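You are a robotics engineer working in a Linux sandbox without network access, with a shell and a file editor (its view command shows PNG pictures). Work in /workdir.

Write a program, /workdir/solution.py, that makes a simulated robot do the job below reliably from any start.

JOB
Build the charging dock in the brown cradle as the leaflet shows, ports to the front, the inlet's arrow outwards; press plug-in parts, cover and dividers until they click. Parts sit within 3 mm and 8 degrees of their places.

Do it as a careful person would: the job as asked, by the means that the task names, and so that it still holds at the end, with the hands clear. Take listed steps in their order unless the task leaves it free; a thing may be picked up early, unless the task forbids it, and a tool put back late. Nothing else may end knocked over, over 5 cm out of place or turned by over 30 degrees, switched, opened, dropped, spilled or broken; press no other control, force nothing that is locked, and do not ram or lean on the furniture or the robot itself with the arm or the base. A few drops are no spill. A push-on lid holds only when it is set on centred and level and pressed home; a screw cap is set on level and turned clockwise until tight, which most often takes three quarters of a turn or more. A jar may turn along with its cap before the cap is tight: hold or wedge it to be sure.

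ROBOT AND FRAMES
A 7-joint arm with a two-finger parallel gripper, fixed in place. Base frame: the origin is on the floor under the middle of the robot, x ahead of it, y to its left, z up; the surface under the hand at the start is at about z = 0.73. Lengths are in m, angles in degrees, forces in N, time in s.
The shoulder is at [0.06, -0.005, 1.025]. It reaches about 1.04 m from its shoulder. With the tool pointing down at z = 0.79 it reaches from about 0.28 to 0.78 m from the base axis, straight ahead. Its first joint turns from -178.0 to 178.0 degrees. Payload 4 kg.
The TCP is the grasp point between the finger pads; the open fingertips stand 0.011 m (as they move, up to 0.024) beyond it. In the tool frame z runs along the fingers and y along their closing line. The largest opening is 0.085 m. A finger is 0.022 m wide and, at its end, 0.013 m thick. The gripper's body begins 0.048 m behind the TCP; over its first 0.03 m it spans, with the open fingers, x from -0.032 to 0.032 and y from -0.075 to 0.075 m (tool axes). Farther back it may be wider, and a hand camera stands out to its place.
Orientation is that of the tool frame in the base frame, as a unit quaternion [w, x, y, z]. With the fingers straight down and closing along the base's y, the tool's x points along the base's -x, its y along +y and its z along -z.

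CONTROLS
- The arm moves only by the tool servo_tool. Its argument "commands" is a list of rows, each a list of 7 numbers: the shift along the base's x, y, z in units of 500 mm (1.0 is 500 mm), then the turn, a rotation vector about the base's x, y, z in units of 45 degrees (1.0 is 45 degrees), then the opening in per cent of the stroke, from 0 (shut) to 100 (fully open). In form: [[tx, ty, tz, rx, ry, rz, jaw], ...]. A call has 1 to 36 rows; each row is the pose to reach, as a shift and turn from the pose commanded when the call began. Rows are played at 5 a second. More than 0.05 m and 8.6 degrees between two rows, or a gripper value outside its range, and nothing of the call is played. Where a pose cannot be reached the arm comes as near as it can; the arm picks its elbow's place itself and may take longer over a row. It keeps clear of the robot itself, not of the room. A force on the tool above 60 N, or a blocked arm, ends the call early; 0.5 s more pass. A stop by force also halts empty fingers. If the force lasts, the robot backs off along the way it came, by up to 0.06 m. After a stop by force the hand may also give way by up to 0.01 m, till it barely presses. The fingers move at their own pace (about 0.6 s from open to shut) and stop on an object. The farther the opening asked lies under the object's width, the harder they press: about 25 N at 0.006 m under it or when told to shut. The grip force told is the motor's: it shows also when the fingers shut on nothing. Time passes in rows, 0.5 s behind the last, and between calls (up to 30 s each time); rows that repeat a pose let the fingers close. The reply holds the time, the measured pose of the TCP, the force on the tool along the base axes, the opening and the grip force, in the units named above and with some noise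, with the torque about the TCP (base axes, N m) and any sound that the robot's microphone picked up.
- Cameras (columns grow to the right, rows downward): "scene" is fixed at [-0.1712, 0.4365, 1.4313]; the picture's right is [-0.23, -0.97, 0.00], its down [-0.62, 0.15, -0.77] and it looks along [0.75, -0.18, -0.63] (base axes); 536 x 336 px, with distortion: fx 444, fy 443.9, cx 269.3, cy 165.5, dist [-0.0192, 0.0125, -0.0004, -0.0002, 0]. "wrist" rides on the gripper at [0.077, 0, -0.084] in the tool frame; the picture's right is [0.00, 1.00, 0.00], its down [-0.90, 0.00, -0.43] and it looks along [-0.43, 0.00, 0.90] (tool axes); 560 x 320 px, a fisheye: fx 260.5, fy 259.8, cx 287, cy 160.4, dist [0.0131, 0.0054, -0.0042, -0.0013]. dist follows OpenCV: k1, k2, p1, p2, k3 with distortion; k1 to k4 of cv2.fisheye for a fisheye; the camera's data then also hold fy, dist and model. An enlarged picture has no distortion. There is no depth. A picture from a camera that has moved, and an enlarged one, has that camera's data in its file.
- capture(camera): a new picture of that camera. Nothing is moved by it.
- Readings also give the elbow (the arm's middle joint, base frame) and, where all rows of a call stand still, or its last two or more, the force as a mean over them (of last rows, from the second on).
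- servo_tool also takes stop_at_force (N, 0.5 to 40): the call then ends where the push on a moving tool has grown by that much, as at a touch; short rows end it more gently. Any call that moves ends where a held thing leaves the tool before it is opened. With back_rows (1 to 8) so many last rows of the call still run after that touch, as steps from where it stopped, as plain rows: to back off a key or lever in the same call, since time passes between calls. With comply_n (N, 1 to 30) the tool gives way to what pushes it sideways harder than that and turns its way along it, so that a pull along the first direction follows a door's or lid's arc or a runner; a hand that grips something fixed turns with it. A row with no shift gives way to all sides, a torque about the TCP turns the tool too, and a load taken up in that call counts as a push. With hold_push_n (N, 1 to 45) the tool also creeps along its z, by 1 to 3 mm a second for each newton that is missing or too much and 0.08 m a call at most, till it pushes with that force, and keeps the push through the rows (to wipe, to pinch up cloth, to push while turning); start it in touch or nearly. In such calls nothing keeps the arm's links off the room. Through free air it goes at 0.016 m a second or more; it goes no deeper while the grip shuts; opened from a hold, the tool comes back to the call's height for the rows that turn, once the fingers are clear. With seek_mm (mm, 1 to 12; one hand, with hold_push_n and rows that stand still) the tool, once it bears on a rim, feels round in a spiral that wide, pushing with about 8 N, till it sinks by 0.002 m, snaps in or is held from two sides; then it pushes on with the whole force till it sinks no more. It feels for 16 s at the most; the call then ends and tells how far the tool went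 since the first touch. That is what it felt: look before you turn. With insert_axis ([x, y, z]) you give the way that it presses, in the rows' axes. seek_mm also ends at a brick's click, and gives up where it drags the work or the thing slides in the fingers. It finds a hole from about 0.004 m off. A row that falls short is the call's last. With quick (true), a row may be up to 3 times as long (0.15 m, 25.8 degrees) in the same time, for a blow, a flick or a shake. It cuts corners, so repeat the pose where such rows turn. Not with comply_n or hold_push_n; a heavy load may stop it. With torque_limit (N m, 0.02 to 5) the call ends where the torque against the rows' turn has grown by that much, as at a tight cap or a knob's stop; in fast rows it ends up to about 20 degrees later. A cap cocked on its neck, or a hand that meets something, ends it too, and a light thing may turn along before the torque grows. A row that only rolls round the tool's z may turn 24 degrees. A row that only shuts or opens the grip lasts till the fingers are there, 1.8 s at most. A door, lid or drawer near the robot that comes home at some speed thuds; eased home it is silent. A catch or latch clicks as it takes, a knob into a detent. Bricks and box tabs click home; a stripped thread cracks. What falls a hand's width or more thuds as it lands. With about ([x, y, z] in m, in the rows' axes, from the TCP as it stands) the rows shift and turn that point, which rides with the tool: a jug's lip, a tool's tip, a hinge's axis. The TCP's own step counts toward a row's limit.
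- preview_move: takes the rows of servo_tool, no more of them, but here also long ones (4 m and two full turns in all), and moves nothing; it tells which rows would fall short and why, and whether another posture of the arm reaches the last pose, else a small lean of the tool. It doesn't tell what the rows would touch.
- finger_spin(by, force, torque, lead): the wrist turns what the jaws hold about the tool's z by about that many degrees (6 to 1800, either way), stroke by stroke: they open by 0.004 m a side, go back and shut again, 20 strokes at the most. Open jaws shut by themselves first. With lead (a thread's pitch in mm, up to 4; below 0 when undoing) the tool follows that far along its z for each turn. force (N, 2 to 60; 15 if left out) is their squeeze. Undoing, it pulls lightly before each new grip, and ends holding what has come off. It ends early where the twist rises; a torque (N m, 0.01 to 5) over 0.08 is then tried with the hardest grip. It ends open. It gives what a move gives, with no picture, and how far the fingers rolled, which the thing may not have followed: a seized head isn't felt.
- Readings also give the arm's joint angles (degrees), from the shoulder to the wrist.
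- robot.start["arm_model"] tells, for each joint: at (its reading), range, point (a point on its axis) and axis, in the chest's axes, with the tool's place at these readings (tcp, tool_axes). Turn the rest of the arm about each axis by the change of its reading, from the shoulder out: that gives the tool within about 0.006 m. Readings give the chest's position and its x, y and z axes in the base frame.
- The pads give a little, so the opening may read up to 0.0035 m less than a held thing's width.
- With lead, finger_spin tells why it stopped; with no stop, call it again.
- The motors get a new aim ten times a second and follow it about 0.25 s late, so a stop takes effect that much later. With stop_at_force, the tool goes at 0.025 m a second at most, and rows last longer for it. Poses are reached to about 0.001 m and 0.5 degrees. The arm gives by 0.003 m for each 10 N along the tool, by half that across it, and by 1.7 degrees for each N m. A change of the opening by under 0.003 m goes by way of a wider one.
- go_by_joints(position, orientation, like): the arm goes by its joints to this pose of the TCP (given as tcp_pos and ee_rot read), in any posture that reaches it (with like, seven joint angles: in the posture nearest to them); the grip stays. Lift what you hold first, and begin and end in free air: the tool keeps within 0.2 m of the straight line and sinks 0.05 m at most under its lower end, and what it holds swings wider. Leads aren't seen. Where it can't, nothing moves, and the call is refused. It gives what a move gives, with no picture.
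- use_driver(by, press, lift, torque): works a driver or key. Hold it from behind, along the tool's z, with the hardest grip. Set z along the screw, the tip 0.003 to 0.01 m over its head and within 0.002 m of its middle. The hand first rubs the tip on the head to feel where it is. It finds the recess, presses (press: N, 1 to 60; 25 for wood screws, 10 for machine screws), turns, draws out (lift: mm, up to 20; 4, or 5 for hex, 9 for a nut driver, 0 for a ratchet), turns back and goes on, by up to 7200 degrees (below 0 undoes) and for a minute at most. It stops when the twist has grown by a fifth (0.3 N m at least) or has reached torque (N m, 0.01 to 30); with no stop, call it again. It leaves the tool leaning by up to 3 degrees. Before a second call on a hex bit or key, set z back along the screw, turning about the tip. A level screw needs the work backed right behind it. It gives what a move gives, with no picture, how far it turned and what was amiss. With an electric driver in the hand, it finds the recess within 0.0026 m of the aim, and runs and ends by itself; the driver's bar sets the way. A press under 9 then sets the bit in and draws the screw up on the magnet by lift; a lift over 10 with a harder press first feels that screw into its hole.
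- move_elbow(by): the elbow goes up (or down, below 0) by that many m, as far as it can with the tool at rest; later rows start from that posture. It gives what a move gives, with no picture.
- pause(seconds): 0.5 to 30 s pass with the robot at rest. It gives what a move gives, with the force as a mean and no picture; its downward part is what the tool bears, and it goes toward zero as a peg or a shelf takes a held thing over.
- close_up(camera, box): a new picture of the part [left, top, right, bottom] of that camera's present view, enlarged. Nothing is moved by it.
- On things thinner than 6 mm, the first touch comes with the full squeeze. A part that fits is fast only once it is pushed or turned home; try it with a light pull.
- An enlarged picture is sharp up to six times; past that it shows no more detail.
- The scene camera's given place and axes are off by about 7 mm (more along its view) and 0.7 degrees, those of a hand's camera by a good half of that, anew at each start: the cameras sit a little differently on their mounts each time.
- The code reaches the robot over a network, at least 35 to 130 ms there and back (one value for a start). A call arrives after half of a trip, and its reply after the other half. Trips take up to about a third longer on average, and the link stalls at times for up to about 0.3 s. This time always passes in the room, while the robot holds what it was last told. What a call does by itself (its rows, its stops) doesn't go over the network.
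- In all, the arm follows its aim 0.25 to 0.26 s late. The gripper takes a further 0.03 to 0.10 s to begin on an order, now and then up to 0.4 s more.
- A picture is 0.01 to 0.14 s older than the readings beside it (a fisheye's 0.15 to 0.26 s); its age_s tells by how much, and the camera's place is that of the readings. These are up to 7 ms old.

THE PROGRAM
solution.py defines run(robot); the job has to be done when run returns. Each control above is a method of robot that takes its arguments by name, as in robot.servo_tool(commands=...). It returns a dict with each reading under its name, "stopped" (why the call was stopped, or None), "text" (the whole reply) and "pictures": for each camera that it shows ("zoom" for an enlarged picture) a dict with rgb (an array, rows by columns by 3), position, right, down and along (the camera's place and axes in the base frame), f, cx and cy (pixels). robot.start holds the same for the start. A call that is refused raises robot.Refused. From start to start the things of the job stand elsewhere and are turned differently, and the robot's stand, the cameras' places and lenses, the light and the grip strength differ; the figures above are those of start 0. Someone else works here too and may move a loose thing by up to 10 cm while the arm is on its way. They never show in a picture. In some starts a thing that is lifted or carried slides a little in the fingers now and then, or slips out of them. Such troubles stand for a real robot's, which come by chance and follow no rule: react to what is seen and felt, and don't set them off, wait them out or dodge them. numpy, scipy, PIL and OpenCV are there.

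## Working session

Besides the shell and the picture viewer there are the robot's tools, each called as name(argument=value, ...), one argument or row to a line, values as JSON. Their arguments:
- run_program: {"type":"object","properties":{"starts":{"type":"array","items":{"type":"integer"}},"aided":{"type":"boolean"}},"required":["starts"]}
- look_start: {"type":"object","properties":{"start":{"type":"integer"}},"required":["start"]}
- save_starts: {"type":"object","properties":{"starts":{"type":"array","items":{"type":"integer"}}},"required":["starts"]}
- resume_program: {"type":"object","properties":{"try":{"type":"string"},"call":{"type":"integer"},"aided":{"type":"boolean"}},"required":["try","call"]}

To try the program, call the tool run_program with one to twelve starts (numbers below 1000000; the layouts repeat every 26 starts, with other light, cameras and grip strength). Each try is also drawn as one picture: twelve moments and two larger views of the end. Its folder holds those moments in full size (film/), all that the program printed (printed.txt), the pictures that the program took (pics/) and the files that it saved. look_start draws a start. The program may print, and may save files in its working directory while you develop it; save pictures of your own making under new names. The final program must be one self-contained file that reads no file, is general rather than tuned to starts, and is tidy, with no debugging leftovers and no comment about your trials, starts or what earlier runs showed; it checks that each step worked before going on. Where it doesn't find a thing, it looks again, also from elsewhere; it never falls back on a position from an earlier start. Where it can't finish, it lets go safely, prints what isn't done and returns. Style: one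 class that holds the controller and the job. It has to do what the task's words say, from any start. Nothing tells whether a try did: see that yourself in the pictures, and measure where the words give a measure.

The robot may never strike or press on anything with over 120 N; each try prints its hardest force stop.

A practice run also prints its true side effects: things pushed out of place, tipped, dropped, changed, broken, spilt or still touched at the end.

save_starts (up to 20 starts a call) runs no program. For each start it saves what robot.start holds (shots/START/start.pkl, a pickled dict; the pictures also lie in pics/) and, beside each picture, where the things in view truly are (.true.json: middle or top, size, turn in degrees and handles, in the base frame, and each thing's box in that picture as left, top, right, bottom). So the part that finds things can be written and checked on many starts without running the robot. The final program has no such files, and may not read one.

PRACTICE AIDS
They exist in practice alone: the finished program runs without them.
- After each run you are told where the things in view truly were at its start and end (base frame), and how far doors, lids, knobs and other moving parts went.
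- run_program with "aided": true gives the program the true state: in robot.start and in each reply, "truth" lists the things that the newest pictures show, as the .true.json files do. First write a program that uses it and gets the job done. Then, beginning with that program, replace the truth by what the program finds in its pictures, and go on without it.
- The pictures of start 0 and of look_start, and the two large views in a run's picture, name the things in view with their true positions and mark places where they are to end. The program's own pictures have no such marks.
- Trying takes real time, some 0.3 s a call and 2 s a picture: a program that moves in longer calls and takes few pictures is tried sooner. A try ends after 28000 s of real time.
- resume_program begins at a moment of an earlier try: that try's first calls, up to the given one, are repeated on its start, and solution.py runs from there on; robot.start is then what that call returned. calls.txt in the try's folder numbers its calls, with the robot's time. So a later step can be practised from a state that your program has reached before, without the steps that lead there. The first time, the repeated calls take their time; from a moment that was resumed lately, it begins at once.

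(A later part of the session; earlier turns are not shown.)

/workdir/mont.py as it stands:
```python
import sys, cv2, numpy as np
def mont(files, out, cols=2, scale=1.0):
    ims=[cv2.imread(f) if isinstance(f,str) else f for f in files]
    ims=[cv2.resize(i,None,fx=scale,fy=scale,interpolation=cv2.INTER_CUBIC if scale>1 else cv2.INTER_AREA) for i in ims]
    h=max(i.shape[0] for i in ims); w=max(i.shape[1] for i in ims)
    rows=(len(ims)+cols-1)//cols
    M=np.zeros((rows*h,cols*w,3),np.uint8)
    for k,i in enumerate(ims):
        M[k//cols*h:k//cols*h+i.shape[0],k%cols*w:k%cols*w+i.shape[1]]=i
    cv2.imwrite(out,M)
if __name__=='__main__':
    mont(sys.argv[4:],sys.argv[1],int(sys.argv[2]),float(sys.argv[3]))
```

resume_program(
  try="014_start2",
  call=469,
  aided=true,
)

```text
start 2: the program ran to its end; ended at 990 s after 10 calls; force stops 0; side effects: dock port is still touched; picture: runs/017_start2/film.png
truly, at the start (base frame, m): dock case middle [0.45, 0.528, 0.738], turned -49.0 degrees; main board middle [0.842, 0.175, 0.739], turned 39.0 degrees; mains inlet middle [0.334, 0.519, 0.743], turned -179.0 degrees; insulating wall middle [0.403, 0.423, 0.751], turned -45.0 degrees; small fan middle [0.274, 0.452, 0.745], turned -102.0 degrees; fuse carrier middle [0.599, 0.397, 0.751], turned 45.0 degrees; heat sink middle [0.279, 0.507, 0.743], turned 167.0 degrees; heat sink middle [0.467, 0.208, 0.743], turned -91.0 degrees; blue port module middle [0.392, 0.364, 0.751], turned 135.0 degrees; orange port module middle [0.388, 0.265, 0.743], turned 110.0 degrees; blue port module middle [0.601, 0.179, 0.738], turned 62.0 degrees; blue port module middle [0.582, 0.372, 0.745], turned 167.0 degrees; orange port module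 middle [0.542, 0.129, 0.743], turned -165.0 degrees; dock cover middle [0.684, 0.081, 0.748], turned 107.0 degrees; teal divider middle [0.47, 0.356, 0.765], turned -45.0 degrees; teal divider middle [0.503, 0.323, 0.765], turned -45.0 degrees
truly, at the end (base frame, m): dock case middle [0.619, 0.35, 0.746], turned -45.0 degrees; main board middle [0.622, 0.347, 0.754], turned -45.0 degrees; mains inlet middle [0.562, 0.407, 0.755], turned -45.0 degrees; insulating wall middle [0.572, 0.397, 0.758], turned -45.0 degrees; fuse carrier middle [0.595, 0.392, 0.761], turned 135.0 degrees; heat sink middle [0.613, 0.375, 0.761], turned 134.0 degrees; heat sink middle [0.65, 0.338, 0.761], turned -45.0 degrees; blue port module middle [0.392, 0.367, 0.751], turned 136.0 degrees; orange port module middle [0.388, 0.265, 0.743], turned 110.0 degrees; blue port module middle [0.601, 0.179, 0.738], turned 62.0 degrees; orange port module middle [0.542, 0.129, 0.743], turned -165.0 degrees; dock cover middle [0.684, 0.081, 0.748], turned 107.0 degrees; teal divider middle [0.469, 0.358, 0.765], turned -44.0 degrees; teal divider middle [0.503, 0.326, 0.765], turned -44.0 degrees; teal divider middle [0.536, 0.293, 0.765], turned -44.0 degrees; teal divider middle [0.57, 0.26, 0.766], turned -45.0 degrees
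```

```bash
cd /workdir; cat runs/017_start2/trace.txt | cut -c1-200; python3 mont.py tmp/a.png 4 0.5 runs/017_start2/w?.png
```

```text
 985 [390.5 362.  772.5] [1.0, -0.5, 0.4] [0.05, 0.0, 0.01] 26.0
 985 [('blue p', [0.392, 0.364, 0.75], 135.0, 5), ('teal d', [0.469, 0.356, 0.765], -45.0, 0), ('teal d', [0.503, 0.323, 0.765], -45.0, 0)]
 986 [389.6 361.9 772. ] [-2.3, -1.0, 1.0] [0.41, -0.32, 0.03] 15.4
 988 [390.2 362.9 779. ] [-1.0, 0.7, -1.3] [0.29, -0.19, 0.19] 15.4
 988 [('blue p', [0.391, 0.364, 0.753], 136.0, 4), ('teal d', [0.469, 0.356, 0.766], -45.0, 1), ('teal d', [0.502, 0.323, 0.767], -44.0, 1)]
 988   #4 servo stop12 at False F 2 w 14.2 touch 
 989 [389.7 362.7 782. ] [-2.1, 0.8, 0.4] [0.05, 0.05, 0.05] 14.200000000000001
 989 [('blue p', [0.393, 0.367, 0.751], 136.0, 5), ('teal d', [0.47, 0.359, 0.765], -45.0, 1), ('teal d', [0.504, 0.326, 0.765], -44.0, 0)]
 989   #5 servo stop12 at False F 3 w 14.2 touch 
 990 [389.3 363.2 782. ] [-2.1, -0.2, -1.9] [0.32, -0.59, 0.23] 14.200000000000001
 990 [('blue p', [0.392, 0.366, 0.751], 136.0, 5), ('teal d', [0.469, 0.359, 0.765], -44.0, 0), ('teal d', [0.503, 0.325, 0.765], -44.0, 0)]
```

View /workdir/tmp/a.png

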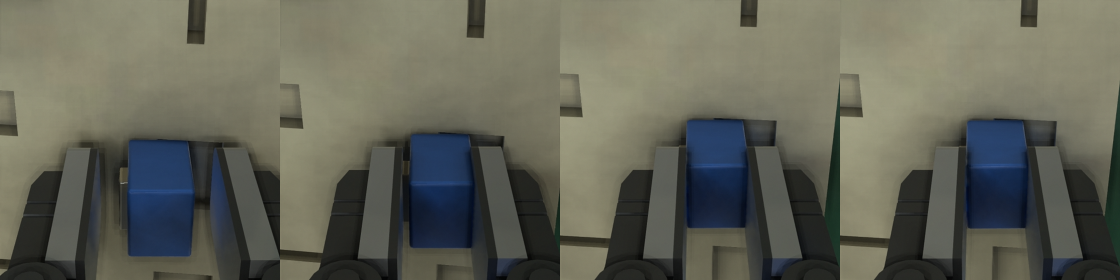

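```bash
cd /workdir && ls && wc -l src/*.py dev/*.py && cat build.sh && ls runs
```

```text
__pycache__
all8.sh
ba.py
build.sh
calls.py
dev
dims.py
e1.py
explib.py
lay.py
lib.py
mkresume.py
mont.py
ortho.py
pics
runs
shots
show.py
sim.py
solution.py
src
start0
t1.py
t10.py
t11.py
t12.py
t13.py
t14.py
t2.py
t20.py
t21.py
t3.py
t4.py
t5.py
t6.py
t7.py
t8.py
t9.py
tmp
  132 src/10_geom.py
  118 src/15_arm.py
   69 src/20_shapes.py
  131 src/25_models.py
  156 src/30_edges.py
  278 src/35_find.py
   87 src/40_grips.py
  403 src/60_job.py
  257 src/70_handle.py
   17 dev/acc.py
   33 dev/collect.py
   13 dev/first.py
   93 dev/log.py
   14 dev/probe.py
 1801 total
#!/bin/bash
cd /workdir; cat src/*.py $(for d in "$@"; do echo dev/$d.py; done) > solution.py; python3 -m py_compile solution.py && wc -l solution.py
002_start1
003_start0
004_start0
005_start0
007_start0
008_start0
009_start0
009_start1
009_start18
010_start10
010_start11
010_start12
010_start14
010_start16
010_start19
010_start2
010_start3
010_start4
010_start7
011_start1
011_start11
011_start16
011_start5
012_start0
012_start3
012_start5
013_start0
014_start0
014_start2
014_start3
014_start5
015_start2
016_start2
017_start2
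```

```bash
cd /workdir && cat src/00*.py src/10_geom.py src/15_arm.py src/20_shapes.py 2>/dev/null
```

```text
import functools
import itertools
from types import SimpleNamespace as Record

import cv2
import numpy as np
from scipy import ndimage
from scipy.spatial.transform import Rotation


# ---------------------------------------------------------------- geometry

def turn(axis, degrees):
    """Rotation matrix about axis 0, 1 or 2."""
    c, s = np.cos(np.radians(degrees)), np.sin(np.radians(degrees))
    i, j = (axis + 1) % 3, (axis + 2) % 3
    R = np.eye(3)
    R[i, i], R[i, j], R[j, i], R[j, j] = c, -s, s, c
    return R


def pose(p=(0, 0, 0), R=np.eye(3)):
    T = np.eye(4)
    T[:3, :3], T[:3, 3] = R, p
    return T


def flat(x, y, z=0.0, yaw=0.0):
    """A level pose."""
    return pose((x, y, z), turn(2, yaw))


def inverse(T):
    return pose(-T[:3, :3].T @ T[:3, 3], T[:3, :3].T)


def apply(T, points):
    return np.asarray(points, float) @ T[:3, :3].T + T[:3, 3]


def shifted(T, d):
    return pose(T[:3, 3] + d, T[:3, :3])


def rotation(vector):
    """Rotation matrix of a rotation vector in degrees."""
    return Rotation.from_rotvec(vector, degrees=True).as_matrix()


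def rotation_vector(R):
    return Rotation.from_matrix(R).as_rotvec(degrees=True)


def angle_between(A, B):
    return np.degrees(np.arccos(np.clip((np.sum(A[:3, :3] * B[:3, :3]) - 1) / 2, -1, 1)))


def yaw_of(T):
    return np.degrees(np.arctan2(T[1, 0], T[0, 0]))


def tilt_of(T):
    return np.degrees(np.arccos(np.clip(T[2, 2], -1, 1)))


def wrapped(degrees):
    return (degrees + 180) % 360 - 180


def unit(v):
    return v / np.maximum(np.linalg.norm(v, axis=-1, keepdims=True), 1e-9)


# A set of boxes is an array of rows: middle (3), half sizes (3), axes (3 x 3, row by row).

SIGNS = np.array(list(itertools.product((-1.0, 1.0), repeat=3)))
NO_BOXES = np.zeros((0, 15))


def box(middle, size, R=np.eye(3)):
    return np.concatenate([middle, np.divide(size, 2), np.ravel(R)])[None]


def placed(boxes, T):
    """Boxes moved by a pose; or each of several sets of boxes moved by its own pose."""
    R = T[..., None, :3, :3]
    middles, axes = (R @ boxes[..., :3, None])[..., 0] + T[..., None, :3, 3], R @ boxes[..., 6:].reshape(*boxes.shape[:-1], 3, 3)
    return np.concatenate([middles, boxes[..., 3:6], axes.reshape(*boxes.shape[:-1], 9)], -1)


def grown(boxes, by):
    return np.hstack([boxes[:, :3], boxes[:, 3:6] + by, boxes[:, 6:]])


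def corners(boxes):
    axes = boxes[:, 6:].reshape(-1, 3, 3)
    return boxes[:, None, :3] + (SIGNS * boxes[:, None, 3:6]) @ axes.transpose(0, 2, 1)


def gaps(first, second, far=25.0):
    """For each of the first boxes, its distance from the second ones by separating axes; below 0 where they overlap."""
    least = np.full(len(first), float(far))
    spans = [(np.abs(b[:, 6:].reshape(-1, 3, 3)) @ b[:, 3:6, None])[..., 0] for b in (first, second)]
    for other, reach in zip(second, spans[1]):
        near = np.nonzero((np.abs(first[:, :3] - other[:3]) - spans[0] - reach).max(1) < least)[0]
        if len(near):
            A, B = first[near, 6:].reshape(-1, 3, 3).transpose(0, 2, 1), other[6:].reshape(3, 3).T
            across = np.cross(A[:, :, None], B).reshape(-1, 9, 3)
            across = np.where(np.linalg.norm(across, axis=2, keepdims=True) > 0.05, unit(across), A[:, :1])
            axes = np.concatenate([A, np.broadcast_to(B, A.shape), across], 1)
            room = (np.abs(axes @ (first[near, :3] - other[:3])[..., None])
                    - np.abs(axes @ A.transpose(0, 2, 1)) @ first[near, 3:6, None] - np.abs(axes @ B.T) @ other[3:6, None])
            least[near] = np.minimum(least[near], room.max((1, 2)))
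    return least


def gap(first, second, far=25.0):
    """The least distance between two sets of boxes."""
    return gaps(*sorted((first, second), key=len, reverse=True), far).min(initial=far)


def hidden(points, eye, boxes):
    """Which points have one of the boxes between them and the eye."""
    if not len(boxes) or not len(points):
        return np.zeros(len(points), bool)
    axes = boxes[:, 6:].reshape(-1, 3, 3)
    start = (eye - boxes[:, None, :3]) @ axes
    way = (points - eye) @ axes
    way[np.abs(way) < 1e-9] = 1e-9
    a, b = (-boxes[:, None, 3:6] - start) / way, (boxes[:, None, 3:6] - start) / way
    enter, leave = np.minimum(a, b).max(2), np.maximum(a, b).min(2)
    return ((enter < leave) & (enter < 1) & (leave > 0)).any(0)


# ---------------------------------------------------------------- arm and hand

UPPER_ARM, FOREARM, WRIST_TO_TCP = 420.8, 314.3, 309.5
SWIVELS = np.array([0.0, 12, -12, 25, -25, 40, -40])
CAMERA_AXES = np.array([[0, 1, 0], [-0.9019, 0, -0.4319], [-0.4319, 0, 0.9019]]).T
CAMERA_ON_TOOL = pose((77, 0, -84), Rotation.from_matrix(CAMERA_AXES).as_matrix())
STROKE = 85.0


def turns(axis, degrees):
    """Rotation matrices about axis 0, 1 or 2, for an array of angles."""
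    c, s = np.cos(np.radians(degrees)), np.sin(np.radians(degrees))
    i, j = (axis + 1) % 3, (axis + 2) % 3
    R = np.zeros(np.shape(degrees) + (3, 3))
    R[..., axis, axis], R[..., i, i], R[..., i, j], R[..., j, i], R[..., j, j] = 1, c, -s, s, c
    return R


def pointing(heading, pitch):
    """The tool's axes, with the camera behind it and the fingers pitched from straight down towards the heading."""
    return turn(2, heading) @ turn(1, -pitch) @ np.diag([-1.0, 1, -1])


def tool_at(arm, q):
    """The tool's pose at these joint angles, leaving out the links' small sideways offsets."""
    upper = turn(2, q[0]) @ turn(1, q[1])
    lower = upper @ turn(2, -q[2]) @ turn(1, q[3])
    R = lower @ turn(2, -q[4]) @ turn(1, q[5]) @ turn(2, 180 - q[6])
    return pose(arm.shoulder + UPPER_ARM * upper[:, 2] + FOREARM * lower[:, 2] + WRIST_TO_TCP * R[:, 2], R)


def postures(arm, tools, spare=5):
    """Joint angles for tool poses, one set for each elbow swivel and wrist flip, and the strain of each set.

    The strain is infinite unless all joints have so many degrees to spare.
    """
    tools = np.reshape(tools, (-1, 4, 4))
    wrist = tools[:, :3, 3] - WRIST_TO_TCP * tools[:, :3, 2] - arm.shoulder
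    reach = np.linalg.norm(wrist, axis=1)

    def angle(cosine):
        return np.degrees(np.arccos(np.clip(cosine, -1, 1)))

    def euler(R):
        return (np.degrees(np.arctan2(R[..., 1, 2], R[..., 0, 2])), angle(R[..., 2, 2]),
                -np.degrees(np.arctan2(R[..., 2, 1], -R[..., 2, 0])))

    elbow = angle((reach ** 2 - UPPER_ARM ** 2 - FOREARM ** 2) / (2 * UPPER_ARM * FOREARM))[:, None]
    inner = angle((UPPER_ARM ** 2 + reach ** 2 - FOREARM ** 2) / (2 * UPPER_ARM * reach))[:, None]
    line = turns(2, np.degrees(np.arctan2(wrist[:, 1], wrist[:, 0]))) @ turns(1, angle(wrist[:, 2] / reach))
    upper = line[:, None] @ turns(2, SWIVELS) @ turns(1, -inner)
    hand = (upper @ turns(1, elbow)).swapaxes(-1, -2) @ tools[:, None, :3, :3] @ turn(2, 180)
    q = np.stack([*euler(upper), elbow + 0 * SWIVELS, *euler(hand)], -1) * (1, 1, 1, 1, -1, 1, 1)
    q = np.concatenate([q, wrapped(q * (1, 1, 1, 1, 1, -1, 1) + (0, 0, 0, 0, 180, 0, 180))], 1)
    room = np.minimum(q - arm.limits[:, 0], arm.limits[:, 1] - q)
    room[..., 3] = np.minimum(q[..., 3] - 10, arm.limits[3, 1] - q[..., 3])
    room = np.concatenate([room, np.abs(q[..., 5:6]) - 6, np.abs(q[..., 1:2])], -1)
    strain = np.maximum(20 - room, 0).sum(-1) / 15 + np.tile(np.abs(SWIVELS), 2) / 40 + np.abs(q[..., 4]) / 150
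    fit = (room.min(-1) > spare) & (np.hypot(wrist[:, 0], wrist[:, 1]) > 205 + 5 * spare)[:, None]
    return q, np.where(fit, strain, np.inf)


def strain_of(arm, tools):
    """How hard it is to hold each pose; infinite where it is out of reach."""
    return postures(arm, tools)[1].min(1)


def tip_of(opening):
    """How far the fingertips stand beyond the TCP."""
    return 24.2 - 57.15 + np.sqrt(57.15 ** 2 - (opening / 2 - 6.2) ** 2)


def span(x, y, z):
    """A box from its ranges."""
    return box(np.mean([x, y, z], 1), np.abs(np.diff([x, y, z])[:, 0]))


WRIST = np.vstack([span((-32, 32), (-40, 40), (-100, -48)), span((-45, 45), (-46, 46), (-360, -98)),
                   span((38, 99), (-18, 18), (-130, -84)), span((-55, -30), (-25, 25), (-123, -82)),
                   span((38, 80), (-48, 48), (-170, -135))])


def finger_boxes(opening, shut_to=None):
    """The room that the fingers and their links take while they go from one opening to a smaller one."""
    shut_to = opening if shut_to is None else shut_to
    a, b, tip, back = shut_to / 2, opening / 2, max(tip_of(shut_to), tip_of(opening)), tip_of(opening)
    links = span((-20, 20), (-63 - 0.3 * b, 63 + 0.3 * b), (-100, -42))
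    return np.vstack([span((-wide, wide), (side * a, side * outer), depth) for side in (-1, 1)
                      for wide, outer, depth in ((11, b + 8, (tip - 6, tip)), (11, b + 13.5, (back - 38, tip - 5)),
                                                 (20, b + 33, (back - 50, tip - 37)),
                                                 (20, 50 + 0.6 * b, (-48, tip - 46)))] + [links])


def hand_boxes(opening, shut_to=None):
    return np.vstack([finger_boxes(opening, shut_to), WRIST])


def camera_of(picture):
    axes = np.array([picture['right'], picture['down'], picture['along']]).T
    return pose(1000 * np.array(picture['position']), Rotation.from_matrix(axes).as_matrix())


def outlook(point, heading, slant, distance, up):
    """The tool's pose for looking at a point, so that it lies some degrees above the picture's middle."""
    R = pointing(heading, slant + up - np.degrees(np.arccos(CAMERA_ON_TOOL[2, 2])))
    return pose(point - distance * pointing(heading, slant)[:, 2] - R @ CAMERA_ON_TOOL[:3, 3], R)


def drawn_back(tools):
    """The tool's poses with its fingers just clear of what they would grip."""
    return tools @ flat(0, 0, -28)


def hovering(tools):
    """The tool's poses from which it goes to a grip."""
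    return flat(0, 0, 18) @ drawn_back(tools)


# ---------------------------------------------------------------- shapes
# A shape is made of pieces, each with boxes, edges and spots.
# An edge is (start, end, normal of one face, normal of the other face, radius of its rounding).
# A spot is (point, normal, colour, weight); with a weight below 0 it must not have that colour.

def piece(boxes=NO_BOXES, edges=(), spots=()):
    return Record(boxes=boxes, edges=list(edges), spots=list(spots))


def block(x, y, length, width, z0, z1, radius=0.0, edges='all', solid=True):
    """An upright box, with 'all' its edges, those 'above' its foot, its 'top' ones or 'none'."""
    middle, size, E = np.array([x, y, (z0 + z1) / 2]), np.array([length, width, z1 - z0], float), np.eye(3)
    half, lines = size / 2 - radius, []
    for k, a, b in itertools.product(range(3), (-1, 1), (-1, 1)):
        first, second = a * E[(k + 1) % 3], b * E[(k + 2) % 3]
        if (first + second)[2] >= {'all': -1, 'above': 0, 'top': 1, 'none': 2}[edges]:
            at = middle + half * (first + second)
            lines.append((at - half * E[k], at + half * E[k], first, second, radius))
    return piece(box(middle, size) if solid else NO_BOXES, lines)


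def solid(x, y, z):
    return piece(span(x, y, z))


def figure(points, normal=(0, 0, 1)):
    """A closed line on a face."""
    points, normal = np.array(points, float), np.array(normal, float)
    return piece(edges=[(a, b, normal, normal, 0.0) for a, b in zip(points, np.roll(points, -1, 0))])


def rim(x, y, length, width, z):
    """The edge of a pocket or label on a level face."""
    return figure([(x + a * length / 2, y + b * width / 2, z) for a, b in ((-1, -1), (1, -1), (1, 1), (-1, 1))])


def paint(colour, xs, ys, zs, normal=(0, 0, 1), weight=1.0):
    """A grid of spots."""
    return piece(spots=[(p, normal, colour, weight) for p in itertools.product(*map(np.atleast_1d, (xs, ys, zs)))])


def coat(colour, length, width, z0, z1, inset=1.5, count=3):
    """Spots on all faces of an upright box."""
    ends, spots = np.array([(-length / 2, length / 2), (-width / 2, width / 2), (z0, z1)]), []
    for k, side in itertools.product(range(3), (0, 1)):
        grid = [[ends[i, side]] if i == k else np.linspace(*(ends[i] + (inset, -inset)), count) for i in range(3)]
        spots += paint(colour, *grid, normal=np.eye(3)[k] * (2 * side - 1)).spots
    return piece(spots=spots)


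def make_shape(spacing, *pieces, skin=None):
    """Boxes, spots, and points about every spacing mm along the edges; skin is the colour of the first piece."""
    rows = []
    for number, part in enumerate(pieces):
        for a, b, first, second, radius in part.edges:
            length = np.linalg.norm(b - a)
            count = max(1, int(round(min(length / spacing, 4 * np.sqrt(length / spacing)))))
            rows += [[*(a + (b - a) * (i + 1) / (count + 1)), *(b - a) / length, *first, *second, radius, number]
                     for i in range(count)]
    rows, boxes = np.array(rows), np.vstack([p.boxes for p in pieces])
    spots, normals, colours, weights = map(np.array, zip(*itertools.chain(*(p.spots for p in pieces))))
    hull = corners(boxes).reshape(-1, 3)
    low, high = hull.min(0), hull.max(0)
    return Record(points=rows[:, :3], along=rows[:, 3:6], faces=rows[:, 6:12].reshape(-1, 2, 3), radius=rows[:, 12],
                  spots=spots.astype(float), normals=normals.astype(float), colours=colours, weights=weights,
                  boxes=boxes, hull=hull, middle=(low + high) / 2, size=high - low, skin=skin,
                  body=np.nonzero(rows[:, 13] == 0)[0])
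```

```bash
cd /workdir && cat src/25_models.py
```

```text
# ---------------------------------------------------------------- the things on the bench
# Each has its origin in the middle of its foot, x to the right and y to the back as it sits in the dock.

SIDES = (-1, 1)
FRONT, BACK, DOWN = (0, -1, 0), (0, 1, 0), (0, 0, -1)
PORT_COLOURS = ('blue', 'orange', 'blue', 'blue', 'orange')
PORT_XS = (-50, -25, 0, 25, 50)
SLOT_XS = (-66, -22, 22, 66)
TRAY_PITCH = 46.85
TRAY_SLOTS = [(-143.5, 17.1, 4.2)] + [(41 * i, 13.2, 3.6) for i in (-0.5, 0.5, 1.5, 2.5, 3.5)]


def port_shape(colour, wide, high):
    """A module with its blade below and its connector in front."""
    mouth = [(a * wide / 2, -9, 18.4 + b * high / 2) for a, b in ((-1, -1), (1, -1), (1, 1), (-1, 1))]
    return make_shape(2.5, block(0, 0, 18, 14, 6, 26, 0.8), block(0, 0, 12, 2.4, 0, 6, 0.2), figure(mouth, FRONT),
                      solid((-wide / 2, wide / 2), (-9, -7), (18.4 - high / 2, 18.4 + high / 2)),
                      coat(colour, 18, 14, 6, 26, count=2), paint(colour, (-3, 0, 3), 7, 18.4, BACK, 2),
                      paint(colour, (-3, 0, 3), -9, 18.4, FRONT, -2),
                      *[paint('gold', (-3, 3), 1.2 * s, 2.5, (0, s, 0), 0.5) for s in SIDES],
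                      *[paint(colour, (-3, 3), 1.2 * s, 2.5, (0, s, 0), -1) for s in SIDES],
                      paint(colour, (-3, 0, 3), 0, 0, DOWN, -2), skin=colour)


SLOPE = pose((0, 0, 2), turn(0, 60))
SHEET = apply(SLOPE, [(-210, 2, 0), (210, 2, 0), (210, 297, 0), (-210, 297, 0)])

SHAPES = dict(
    leaflet=make_shape(
        8, figure(SHEET, SLOPE[:3, 2]), piece(placed(span((-210, 210), (0, 297), (-250, 0)), SLOPE)),
        *[paint('white', (-203, 203), s / 2, 2 + 0.866 * s, SLOPE[:3, 2]) for s in (8, 40, 80, 120)],
        paint('green', (-222, 222), (0, 20), 0), paint('green', (-200, -160, 160, 200), -8, 0)),
    cradle=make_shape(
        6, block(0, 0, 222, 90, 0, 16, 0.3, 'top', False), rim(0, 0, 189.6, 59.6, 14), rim(0, -39, 50.2, 9.2, 16),
        solid((-111, 111), (-45, 45), (0, 8)), *[solid((-111, 111), (29.8 * s, 45 * s), (8, 16)) for s in SIDES],
        *[solid((94.8 * s, 111 * s), (-30, 30), (8, 16)) for s in SIDES],
        paint('brown', np.linspace(-106, 106, 11), 39, 16), paint('brown', (-106, -80, -50, 50, 80, 106), -39, 16),
        paint('brown', (-106, 106), (-20, 0, 20), 16), paint('brown', (-70, -25, 25, 70), 0, 8),
        paint('brown', (-22, 0, 22), -39, 16, weight=-1)),
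    tray=make_shape(
        6, block(0, 0, 345, 110, 0, 14, 0, 'top'), rim(-3 * TRAY_PITCH, 24, 19.6, 25.6, 14),
        rim(-TRAY_PITCH, 24, 12, 31.5, 14), *[rim(x, -33, 19.6, 15.7, 14) for x in (-102.5, -61.5)],
        *[rim(x, -33, length, width, 14) for x, length, width in TRAY_SLOTS],
        paint('beige', np.linspace(-167, 167, 9), (-50, -12, 50), 14),
        paint('beige', np.linspace(-160, 160, 5), (-63, 63), 14, weight=-0.5),
        paint('beige', (-181, 181), (-40, 0, 40), 14, weight=-1)),
    case=make_shape(
        4, block(0, 0, 188, 58, 0, 11, 0.8, 'top', False), block(0, 0, 183.2, 53.4, 11, 17.5, 0, 'top', False),
        rim(5, 0, 131, 47.2, 16.3), rim(-65.5, 0, 3.6, 47.2, 16.3), rim(-79.5, 0, 19.5, 25, 16.3),
        rim(83.2, 0, 11.6, 30.9, 16.3), solid((-94, 94), (-29, 29), (0, 4)),
        *[solid((-94, 94), (23.6 * s, 29 * s), (0, 11)) for s in SIDES],
        *[solid((-91.6, 91.6), (23.6 * s, 26.7 * s), (11, 17.5)) for s in SIDES],
        *[solid(x, (-24, 24), (0, 17.5)) for x in ((-91.6, -89.3), (-69.7, -67.3), (-63.7, -60.5), (70.5, 77.4), (89, 91.6))],
        *[solid(x, (y * s, 24 * s), (0, 17.5)) for s in SIDES for x, y in (((-90, -69), 12.5), ((77, 90), 15.5))],
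        paint('grey', np.linspace(-50, 60, 6), (-12, 12), 7), paint('grey', (-88, -76, 74, 88), (-22, 22), 17.5),
        paint('grey', np.linspace(-60, 60, 5), (-26, 26), 17.5)),
    board=make_shape(
        3, block(0, 0, 130, 46, 0, 1.6, 0, 'top'), *[block(x, -15.5, 19, 9, 1.6, 9, 0.4, 'above') for x in PORT_XS],
        *[rim(x, -15.5, 12.8, 3.3, 7.9) for x in PORT_XS], block(-50.8, 12.6, 23, 10, 1.6, 9.3, 0.4, 'above'),
        block(0, 11, 16, 20.5, 1.6, 17.6, 1.5, 'above'), block(0, 11, 23.7, 14, 1.6, 16.3, 0.3, 'above'),
        *[block(26 * s, 12.5, 10, 4, 1.6, 13.6, 0.5, 'above') for s in SIDES], solid((40, 63), (7, 19), (1.6, 15)),
        *[paint(c, (x - 7, x + 7), (-19, -12), 9) for x, c in zip(PORT_XS, PORT_COLOURS)],
        paint('red', (-59, -43), (9, 16), 9.3), paint('yellow', (-4, 4), (5, 11, 17), 17.6)),
    cover=make_shape(
        4, block(0, 0, 188, 58, 0, 36, 0, 'above'), *[rim(x, 0, 5.75, 30.75, 35.2) for x in SLOT_XS],
        paint('white', (-89, -78, -44, 0, 44, 78, 89), (-24, 0, 24), 36), paint('white', SLOT_XS, (-8, 8), 36, weight=-1),
        paint('recess', np.add(PORT_XS, 5), -29, 17.5, FRONT, 3), paint('recess', np.subtract(PORT_XS, 5), 29, 17.5, BACK, -3)),
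    blue=port_shape('blue', 13.2, 5.5),
    orange=port_shape('orange', 8.5, 3.2),
    fuse=make_shape(2.5, block(0, 0, 22, 11, 6, 25, 0.8), block(0, 0, 16, 3, 0, 6, 0.2), coat('red', 22, 11, 6, 25, count=2),
                    *[paint('red', (-4, 4), 1.5 * s, 2.5, (0, s, 0), -1) for s in SIDES],
                    paint('red', (-4, 0, 4), 0, 0, DOWN, -2), skin='red'),
    sink=make_shape(
        2.5, block(0, 0, 18, 14, 0, 18, 0.3, solid=False), solid((-9, 9), (-7, 7), (0, 26)),
        *[block(3.36 * i - 8.4, 0, 1.2, 14, 18, 26, 0, 'above', False) for i in range(6)],
        paint('fins', (-6, -2, 2, 6), (-4, 0, 4), 26), *[paint('fins', (-5, 0, 5), 7 * s, 23, (0, s, 0), 0.5) for s in SIDES]),
    inlet=make_shape(
        2.5, block(0, 0, 18.6, 24, 0, 25.6, 0.5), figure([(-6.4, 0, 25.6), (4.1, 5.5, 25.6), (4.1, -5.5, 25.6)]),
        coat('dark', 18.6, 24, 0, 25.6, count=2), paint('dark', -5, (-4.5, 4.5), 25.6),
        paint('mark', 2.6, (-3, 0, 3), 25.6, weight=2), paint('mark', (-3, -0.5), 0, 25.6, weight=2),
        paint('mark', (-3, 3), (-3, 3), 0, DOWN, -1), paint('slate', 0, (-9, 9), 0, DOWN), skin='dark'),
    fan=make_shape(2.5, block(0, 0, 10, 30, 0, 30, 0.5), coat('dark', 10, 30, 0, 30, count=2),
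                   paint('slate', (-2, 2), (-6, 0, 6), 30), skin='dark'),
    wall=make_shape(3, block(0, 0, 3, 46, 0, 33.5, 0.3), coat('yellow', 3, 46, 8, 33.5), skin='yellow'),
    divider=make_shape(
        3, solid((-2.5, 2.5), (-23, 23), (6, 53.5)), solid((-2.5, 2.5), (-15, 15), (0, 6)),
        piece(edges=[e for e in block(0, 0, 5, 46, 6, 43, 0.5).edges if e[0][2] < 40]),
        piece(edges=[e for e in block(0, 0, 5, 26, 6, 53.5, 0.5, 'top').edges if e[0][0] == e[1][0]]),
        coat('teal', 5, 40, 10, 50)))

LARGE = ('tray', 'case', 'cover', 'board')

# What gives each kind away: a colour, at about this height and over about this size.
SIGNS_OF = dict(tray=('beige', 14, 80), cover=('white', 36, 50), case=('grey', 8, 50), board=('yellow', 17, 14), blue=('blue', 17, 16),
                orange=('orange', 20, 16), fuse=('red', 20, 14), inlet=('dark', 24, 20), fan=('slate', 30, 13),
                sink=('fins', 27, 14), wall=('yellow', 8, 20), divider=('teal', 10, 25))


def seat(kind, host, x, y, z, depth, clicks=False):
    """A place for a part in its host's frame; the part slides in over this depth."""
    return Record(kind=kind, host=host, pose=flat(x, y, z), depth=depth, clicks=clicks)


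STEPS = [seat('case', 'cradle', 0, 0, 8, 8), seat('board', 'case', 5, 0, 7.2, 10.3),
         seat('fan', 'case', 83.2, 0, 4, 13.5), seat('wall', 'case', -65.5, 0, 3.6, 13.9), seat('inlet', 'case', -79.5, 0, 4, 13.5),
         *[seat('sink', 'board', x, 12.5, 1.9, 11.7, True) for x in (-26, 26)], seat('fuse', 'board', -50.8, 12.6, 3.3, 6, True),
         *[seat(colour, 'board', x, -15.5, 3, 6, True) for colour, x in zip(PORT_COLOURS, PORT_XS)],
         seat('cover', 'case', 0, 0, 11, 6.5, True), *[seat('divider', 'cover', x, 0, 30, 6, True) for x in SLOT_XS]]
STANDS = [seat('wall', 'tray', -2 * TRAY_PITCH, 24, 5, 9), *[seat('divider', 'tray', i * TRAY_PITCH, 24, 8, 6) for i in range(4)],
          seat('fuse', 'tray', TRAY_SLOTS[0][0], -33, 8, 6),
          *[seat(colour, 'tray', x, -33, 8, 6) for colour in ('blue', 'orange') for x, _, _ in TRAY_SLOTS]]
COUNTS = dict(cover=1, case=1, board=1, blue=3, orange=2, fuse=1, inlet=1, fan=1, sink=2, wall=1, divider=4)
EITHER_WAY = ('fan', 'wall', 'sink', 'fuse', 'divider')
BLADED = ('blue', 'orange', 'fuse')

# The workplace, seen from the cradle: the table, the room's wall and the chargers under test.
TABLE = span((-700, 900), (-260, 330), (-40, 0))
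FURNITURE = np.vstack([span((-700, 900), (270, 400), (0, 900)), span((345, 900), (90, 320), (0, 110)),
                       span((360, 900), (-40, 90), (0, 30))])
TABLE_HEIGHT = 730.0
WORK_AREA = ((-390, 365), (-248, 215))
STATIONS = ((0, -10, 0), (-270, 70, 0), (-260, -130, 0), (-20, -150, 0), (240, -140, 0), (230, 20, 0))
BY_CRADLE = dict(cradle=np.eye(4), tray=flat(-110, -125), leaflet=flat(0, 60.5))
BENCH = make_shape(
    20, block(0, 0, 222, 90, 0, 16, 0, 'top'), block(-110, -125, 345, 110, 0, 14, 0, 'top'),
    paint('brown', np.linspace(-100, 100, 7), (-30, 0, 34), 14, weight=2),
    paint('beige', np.linspace(-270, 50, 8), (-168, -140), 14),
    paint('green', np.linspace(-270, 100, 8), -208, 0), paint('green', (135, 200), (-40, 20), 0),
    *[paint('white', np.linspace(-190, 190, 6), 60 + s / 2, 0.866 * s, (0, -0.866, 0.5)) for s in (30, 150, 260)])
```

```bash
cd /workdir && cat src/30_edges.py src/40_grips.py
```

```text
# ---------------------------------------------------------------- fitting shapes to pictures

def make_view(rgb, camera, f, cx, cy, distance, hand=NO_BOXES):
    """A pinhole picture of things at about this distance; hand holds boxes in the camera's frame that block it."""
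    image = rgb.astype(np.float32)
    view = Record(camera=np.eye(4), f=f, middle=np.array([cx, cy]), size=np.array(rgb.shape[1::-1]), layers={},
                  distance=distance, covered=np.zeros(rgb.shape[:2], np.uint8),
                  blurred=[cv2.GaussianBlur(image, (0, 0), s) for s in (0.8, 1.5, 3.0)])
    for points in corners(hand):
        cv2.fillConvexPoly(view.covered, cv2.convexHull(project(view, points)[0].astype(np.int32)), 255)
    view.camera = camera
    return view


def project(view, points):
    """Pixels and depths of points."""
    local = (points - view.camera[:3, 3]) @ view.camera[:3, :3]
    return local[..., :2] / np.maximum(local[..., 2:], 1.0) * view.f + view.middle, local[..., 2]


def inside(view, pixels, border=3):
    return ((pixels > border) & (pixels < view.size - 1 - border)).all(-1)


def sample(image, pixels):
    """Values of an image at pixels of any shape."""
    at = pixels.reshape(-1, 2).astype(np.float32)
    count = len(at)
    at = np.resize(at, (count // 1024 + 1, 1024, 2))
    values = cv2.remap(image, at, None, cv2.INTER_LINEAR, borderMode=cv2.BORDER_REPLICATE)
    return values.reshape((-1,) + image.shape[2:])[:count].reshape(pixels.shape[:-1] + image.shape[2:])


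def open_to(view, points):
    """Pixels of points, and which of them the picture holds clear of the hand."""
    pixels, depth = project(view, points)
    return pixels, inside(view, pixels) & (depth > 20) & (sample(view.covered, pixels) == 0)


def outline(shape, T, view, screens=NO_BOXES):
    """The points of a shape's edges that a view shows, with the edges' normals in the picture."""
    R, eye = T[:3, :3], view.camera[:3, 3]
    points, along = apply(T, shape.points), shape.along @ R.T
    first, second = shape.faces[:, 0] @ R.T, shape.faces[:, 1] @ R.T
    rays = unit(points - eye)
    facing = np.stack([-(first * rays).sum(1), -(second * rays).sum(1)])
    crease = facing.min(0) > 0
    side = unit(np.cross(along, rays))
    side *= np.sign((side * (first + second)).sum(1, keepdims=True))
    points = points + shape.radius[:, None] * np.where(crease[:, None], unit(first + second), side)
    pixels, depth = project(view, points)
    keep = (facing.max(0) > 0.02) & ~(crease & (facing.min(0) < 0.1)) & open_to(view, points)[1]
    index = np.nonzero(keep & (np.abs((along * rays).sum(1)) < 0.97))[0]
    screens = np.vstack([grown(placed(shape.boxes, T), -0.45), screens])
    on_face = (first * second).sum(1, keepdims=True)
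    index = index[~hidden((points + 1.5 * on_face * first)[index], eye, screens)]
    tangent = unit(project(view, points[index] + 0.1 * along[index])[0] - pixels[index])
    return Record(index=index, points=points[index], pixels=pixels[index], depth=depth[index], tangent=tangent,
                  normal=tangent[:, ::-1] * (-1, 1), crease=crease[index])


def match_edges(shape, T, view, screens, reach):
    """For each outline point, the way (mm) to the picture's edge within reach and how that edge moves with it."""
    seen = outline(shape, T, view, screens)
    if not len(seen.index):
        return None
    scale = view.f / seen.depth
    step = np.maximum(reach * scale / 7, 0.45)
    image = view.blurred[int(np.searchsorted((1.3, 2.6), np.median(step)))]
    offsets = np.arange(-9, 10) * step[:, None]
    line = seen.pixels[:, None] + offsets[..., None] * seen.normal[:, None]
    spread = (np.maximum(step, 1.5)[:, None] * seen.tangent)[:, None]
    profile = sample(image, np.stack([line - spread, line, line + spread])).mean(0)
    slope = np.linalg.norm(profile[:, 2:] - profile[:, :-2], axis=2)
    strength = slope / (np.linalg.norm(profile[:, 1:-1], axis=2) + 60) / np.minimum(step, 1.0)[:, None]
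    peak = (slope[:, 1:-1] >= slope[:, :-2]) & (slope[:, 1:-1] > slope[:, 2:])
    merit = peak * np.sqrt(np.minimum(strength[:, 1:-1], 0.25)) * np.exp(-0.5 * (np.arange(-7, 8) / 5.5) ** 2)
    rows, best = np.arange(len(merit)), merit.argmax(1) + 1
    before, at, after = (slope[rows, best + k] for k in (-1, 0, 1))
    fine = np.clip(0.5 * (before - after) / np.minimum(before - 2 * at + after, -1e-6), -0.5, 0.5)
    seen.miss = (best - 8 + fine) * step / scale
    seen.weight = np.clip((strength[rows, best] - 0.015) / 0.05, 0, 1) * (merit.max(1) > 0)
    seen.grain = 1 / scale
    slant = (seen.normal * (seen.pixels - view.middle)).sum(1) / view.f
    seen.pull = np.column_stack([seen.normal, -slant]) @ view.camera[:3, :3].T
    return seen


def twist_rows(seen, about):
    """How the misses change with a shift (mm) and a turn (degrees) about a point."""
    return np.hstack([seen.pull, np.radians(np.cross(seen.points - about, seen.pull))])


def robust_solve(found, stiffness, off, reach):
    """The change that best makes up for the misses, where springs of this stiffness are stretched by off already."""
    change = np.zeros(len(off))
    for slack in (3, 1.5, 1):
        H, g = stiffness.copy(), -stiffness @ off
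        for seen, J in found:
            width = np.maximum(0.45 * reach * slack, 0.9 * seen.grain)
            w = seen.weight / (1 + ((seen.miss - J @ change) / width) ** 2) ** 2 / (0.2 ** 2 + seen.grain ** 2)
            H += J.T @ (J * w[:, None])
            g += J.T @ (w * seen.miss)
        change = np.linalg.solve(H, g)
    return change


def fit(shape, T, views, screens=NO_BOXES, reaches=(3, 2, 1.2, 0.7), prior=None):
    """Moves a shape till its edges lie on those of the views.

    prior is (pose, axes, six standard deviations along and about these axes).
    """
    anchor, axes, spread = prior or (T, np.eye(3), (3, 3, 3, 8, 8, 8))
    frame = np.kron(np.eye(2), axes)
    stiffness = frame @ np.diag(1 / np.square(np.array(spread, float))) @ frame.T
    for reach in reaches:
        about = apply(T, shape.middle)
        found = [(s, twist_rows(s, about)) for s in (match_edges(shape, T, v, screens, reach) for v in views) if s]
        off = np.concatenate([about - apply(anchor, shape.middle), rotation_vector(T[:3, :3] @ anchor[:3, :3].T)])
        twist = robust_solve(found, stiffness, off, reach)
        T = pose(about + twist[:3], rotation(twist[3:])) @ pose(-about) @ T
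    return T


def support(shape, T, views, screens=NO_BOXES):
    """The share of a shape's visible edges that the views bear out."""
    found = [s for s in (match_edges(shape, T, v, screens, 0.8) for v in views) if s]
    hits = sum((s.weight * np.exp(-0.5 * s.miss ** 2 / (0.3 ** 2 + (0.6 * s.grain) ** 2))).sum() for s in found)
    return hits / (sum(len(s.miss) for s in found) + 6)


def calibrate(things, views, mount, reaches):
    """Fits the camera's mount, the table's height and the poses of level things to views from several sides."""
    size = 7 + 3 * len(things)
    stiffness = np.diag(1 / np.square([5, 5, 5, 0.6, 0.6, 0.6, 0.05] + [20] * (size - 7)))
    total = np.zeros(size)
    for reach in reaches:
        found = []
        for (i, thing), view in itertools.product(enumerate(things), views):
            screens = np.vstack([placed(t.shape.boxes, t.pose) for t in things if t is not thing])
            seen = match_edges(thing.shape, thing.pose, view, screens, reach)
            if seen:
                J = np.zeros((len(seen.miss), size))
                J[:, :6] = -twist_rows(seen, view.camera[:3, 3]) @ np.kron(np.eye(2), view.camera[:3, :3])
                J[:, [7 + 3 * i, 8 + 3 * i, 6, 9 + 3 * i]] = twist_rows(seen, thing.pose[:3, 3])[:, [0, 1, 2, 5]]
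                found.append((seen, J))
        change = robust_solve(found, stiffness, total, reach)
        total += change
        mount = mount @ pose(change[:3], rotation(change[3:6]))
        for view in views:
            view.camera = view.tool @ mount
        for thing, (x, y, yaw) in zip(things, change[7:].reshape(-1, 3)):
            thing.pose = pose(thing.pose[:3, 3] + (x, y, change[6]), turn(2, yaw) @ thing.pose[:3, :3])
    return mount


# ---------------------------------------------------------------- grips

PAD = np.array([(x, 0, z) for x in np.arange(-10, 11, 2) for z in np.arange(-23.25, 0, 1.5)])
PAD_CELL = 3.0
MARGINS = (6.0, 3.0, 1.7)

# The boxes by which the large parts are held, with the middle of their weight.
HANDLES = dict(case=(np.vstack([span((-25, 25), (-26.7, 26.7), (11, 17.5)), span((-25, 25), (-29, 29), (0, 11))]), (0, 0, 7)),
               cover=(span((-25, 25), (-29, 29), (0, 36)), (0, 0, 24)),
               board=(np.vstack([span((-11.85, 11.85), (4, 18), (1.6, 16.3)), span((-8, 8), (0.75, 21.25), (1.6, 16.8))]), (0, 4, 5)))


@functools.cache
def grips_of(kind):
    """The ways to pinch a kind of part: the tool's poses in its frame, the widths and how weak each pinch is."""
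    shape = SHAPES[kind]
    handle, weight_at = HANDLES.get(kind, (shape.boxes, shape.boxes[0, :3]))
    hull, rows = corners(handle).reshape(-1, 3), []
    axes = dict(case=(1,), cover=(1,), board=(0, 1)).get(kind, range(3))
    for axis, pitch in itertools.product(axes, range(0, 360, 15)):
        R = np.roll(np.eye(3), axis - 1, 0) @ turn(1, pitch)
        if kind in LARGE and R[2, 2] > -0.7:
            continue
        low, high = (hull @ R[:, 2]).min(), (hull @ R[:, 2]).max()
        depths = np.arange(low + 4.5, min(high + 2, low + 26), 1.75)
        sideways = weight_at @ R[:, 0] + np.array([0, -3, 3, -7, 7] + [-12, 12] * (kind == 'board'))
        tips = np.array([(x, 0, z) for x in sideways for z in depths]) @ R.T
        over = (np.delete(np.abs((tips[:, None] + PAD @ R.T)[:, :, None] - handle[:, :3]) - handle[:, 3:6], axis, 3) < 0).all(3)
        faces = [np.where(over, s * handle[:, axis] + handle[:, 3 + axis], -99).max(2) for s in SIDES]
        outer = [face.max(1) for face in faces]
        touch = (faces[0] > outer[0][:, None] - 0.3) & (faces[1] > outer[1][:, None] - 0.3) & over.any(2)
        for tip, patch, left, right in zip(tips, touch, *outer):
            if patch.sum() * PAD_CELL >= 15:
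                tip[axis], middle = (right - left) / 2, PAD[patch].mean(0)
                lever = np.linalg.norm(np.delete(tip + R @ middle - weight_at, axis) * (1, 1))
                weakness = 70 / (patch.sum() * PAD_CELL) + 0.05 * abs(middle[0]) + lever * (0.1 if kind in LARGE else 0.02)
                T = pose(tip - tip_of(left + right) * R[:, 2], R)
                rows += [(U, left + right, weakness) for U in (T, T @ flat(0, 0, 0, 180))]
    tools, widths, weakness = map(np.array, zip(*rows))
    own = shape.boxes[gaps(shape.boxes, handle) > -3] if kind == 'board' else NO_BOXES
    return Record(tools=tools, widths=widths, weakness=weakness, own=own, rough=False)


def grabs_of(shape, T):
    """Rough ways to pinch a small part as it lies, with the pads askew to its faces."""
    rows = []
    for heading, pitch, roll in itertools.product(range(0, 360, 12), range(-60, 61, 15), range(-30, 31, 10)):
        R = T[:3, :3].T @ pointing(heading, pitch) @ turn(0, roll)
        across, (x, _, z) = shape.hull @ R[:, 1], shape.boxes[0, :3] @ R
        width, skew = np.ptp(across), np.degrees(np.arccos(min(np.abs(R[:, 1]).max(), 1)))
        rows += [(pose(R @ (x, across.min() + width / 2, z + beyond - tip_of(width)), R), width, skew / 6 + 6 / (beyond + 1.5))
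                 for beyond in (0, 2.5, 5)]
    tools, widths, weakness = map(np.array, zip(*rows))
    return Record(tools=tools, widths=widths, weakness=weakness, own=NO_BOXES, rough=True)


@functools.cache
def hand_round(width, margin):
    return hand_boxes(min(width + 2 * margin, STROKE), width)


def room_for(tools, widths, margin, around):
    """The clearance of the hand at each of many poses, with its fingers a margin away from widths."""
    hands = np.array([hand_round(width, margin) for width in widths.round(1)])
    return gaps(placed(hands, tools).reshape(-1, 15), around, 7).reshape(len(tools), -1).min(1)


def grip_costs(arm, grips, T, around, among=True):
    """For each grip, how awkward it is on a part at a pose (infinite where it cannot be), and the fingers' best margin."""
    tools, around = T @ grips.tools, np.vstack([around, placed(grips.own, T)])
    costs, best = np.full(len(tools), np.inf), np.zeros(len(tools))
    index = np.nonzero((tools[:, 2, 2] < -0.2) & among)[0]
    on_the_way = (tools[index], hovering(tools[index]), flat(0, 0, 45) @ tools[index])
    strain = np.max([strain_of(arm, poses) for poses in on_the_way], 0) + 3 * (1 + tools[index, 2, 2])
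    open_yet = np.isfinite(strain)
    for margin in MARGINS:
        index, strain = index[open_yet], strain[open_yet]
        if not len(index):
            break
        room = np.minimum(room_for(tools[index], grips.widths[index], margin, around), margin)
        cost = np.where(room > 0.3, 3 / (np.abs(room) + 0.3) + strain, np.inf)
        best[index] = np.where(cost < costs[index], margin, best[index])
        costs[index] = np.minimum(cost, costs[index])
        open_yet = (room < 0.6 * margin) & (room > 1 - margin)
    return costs, best
```

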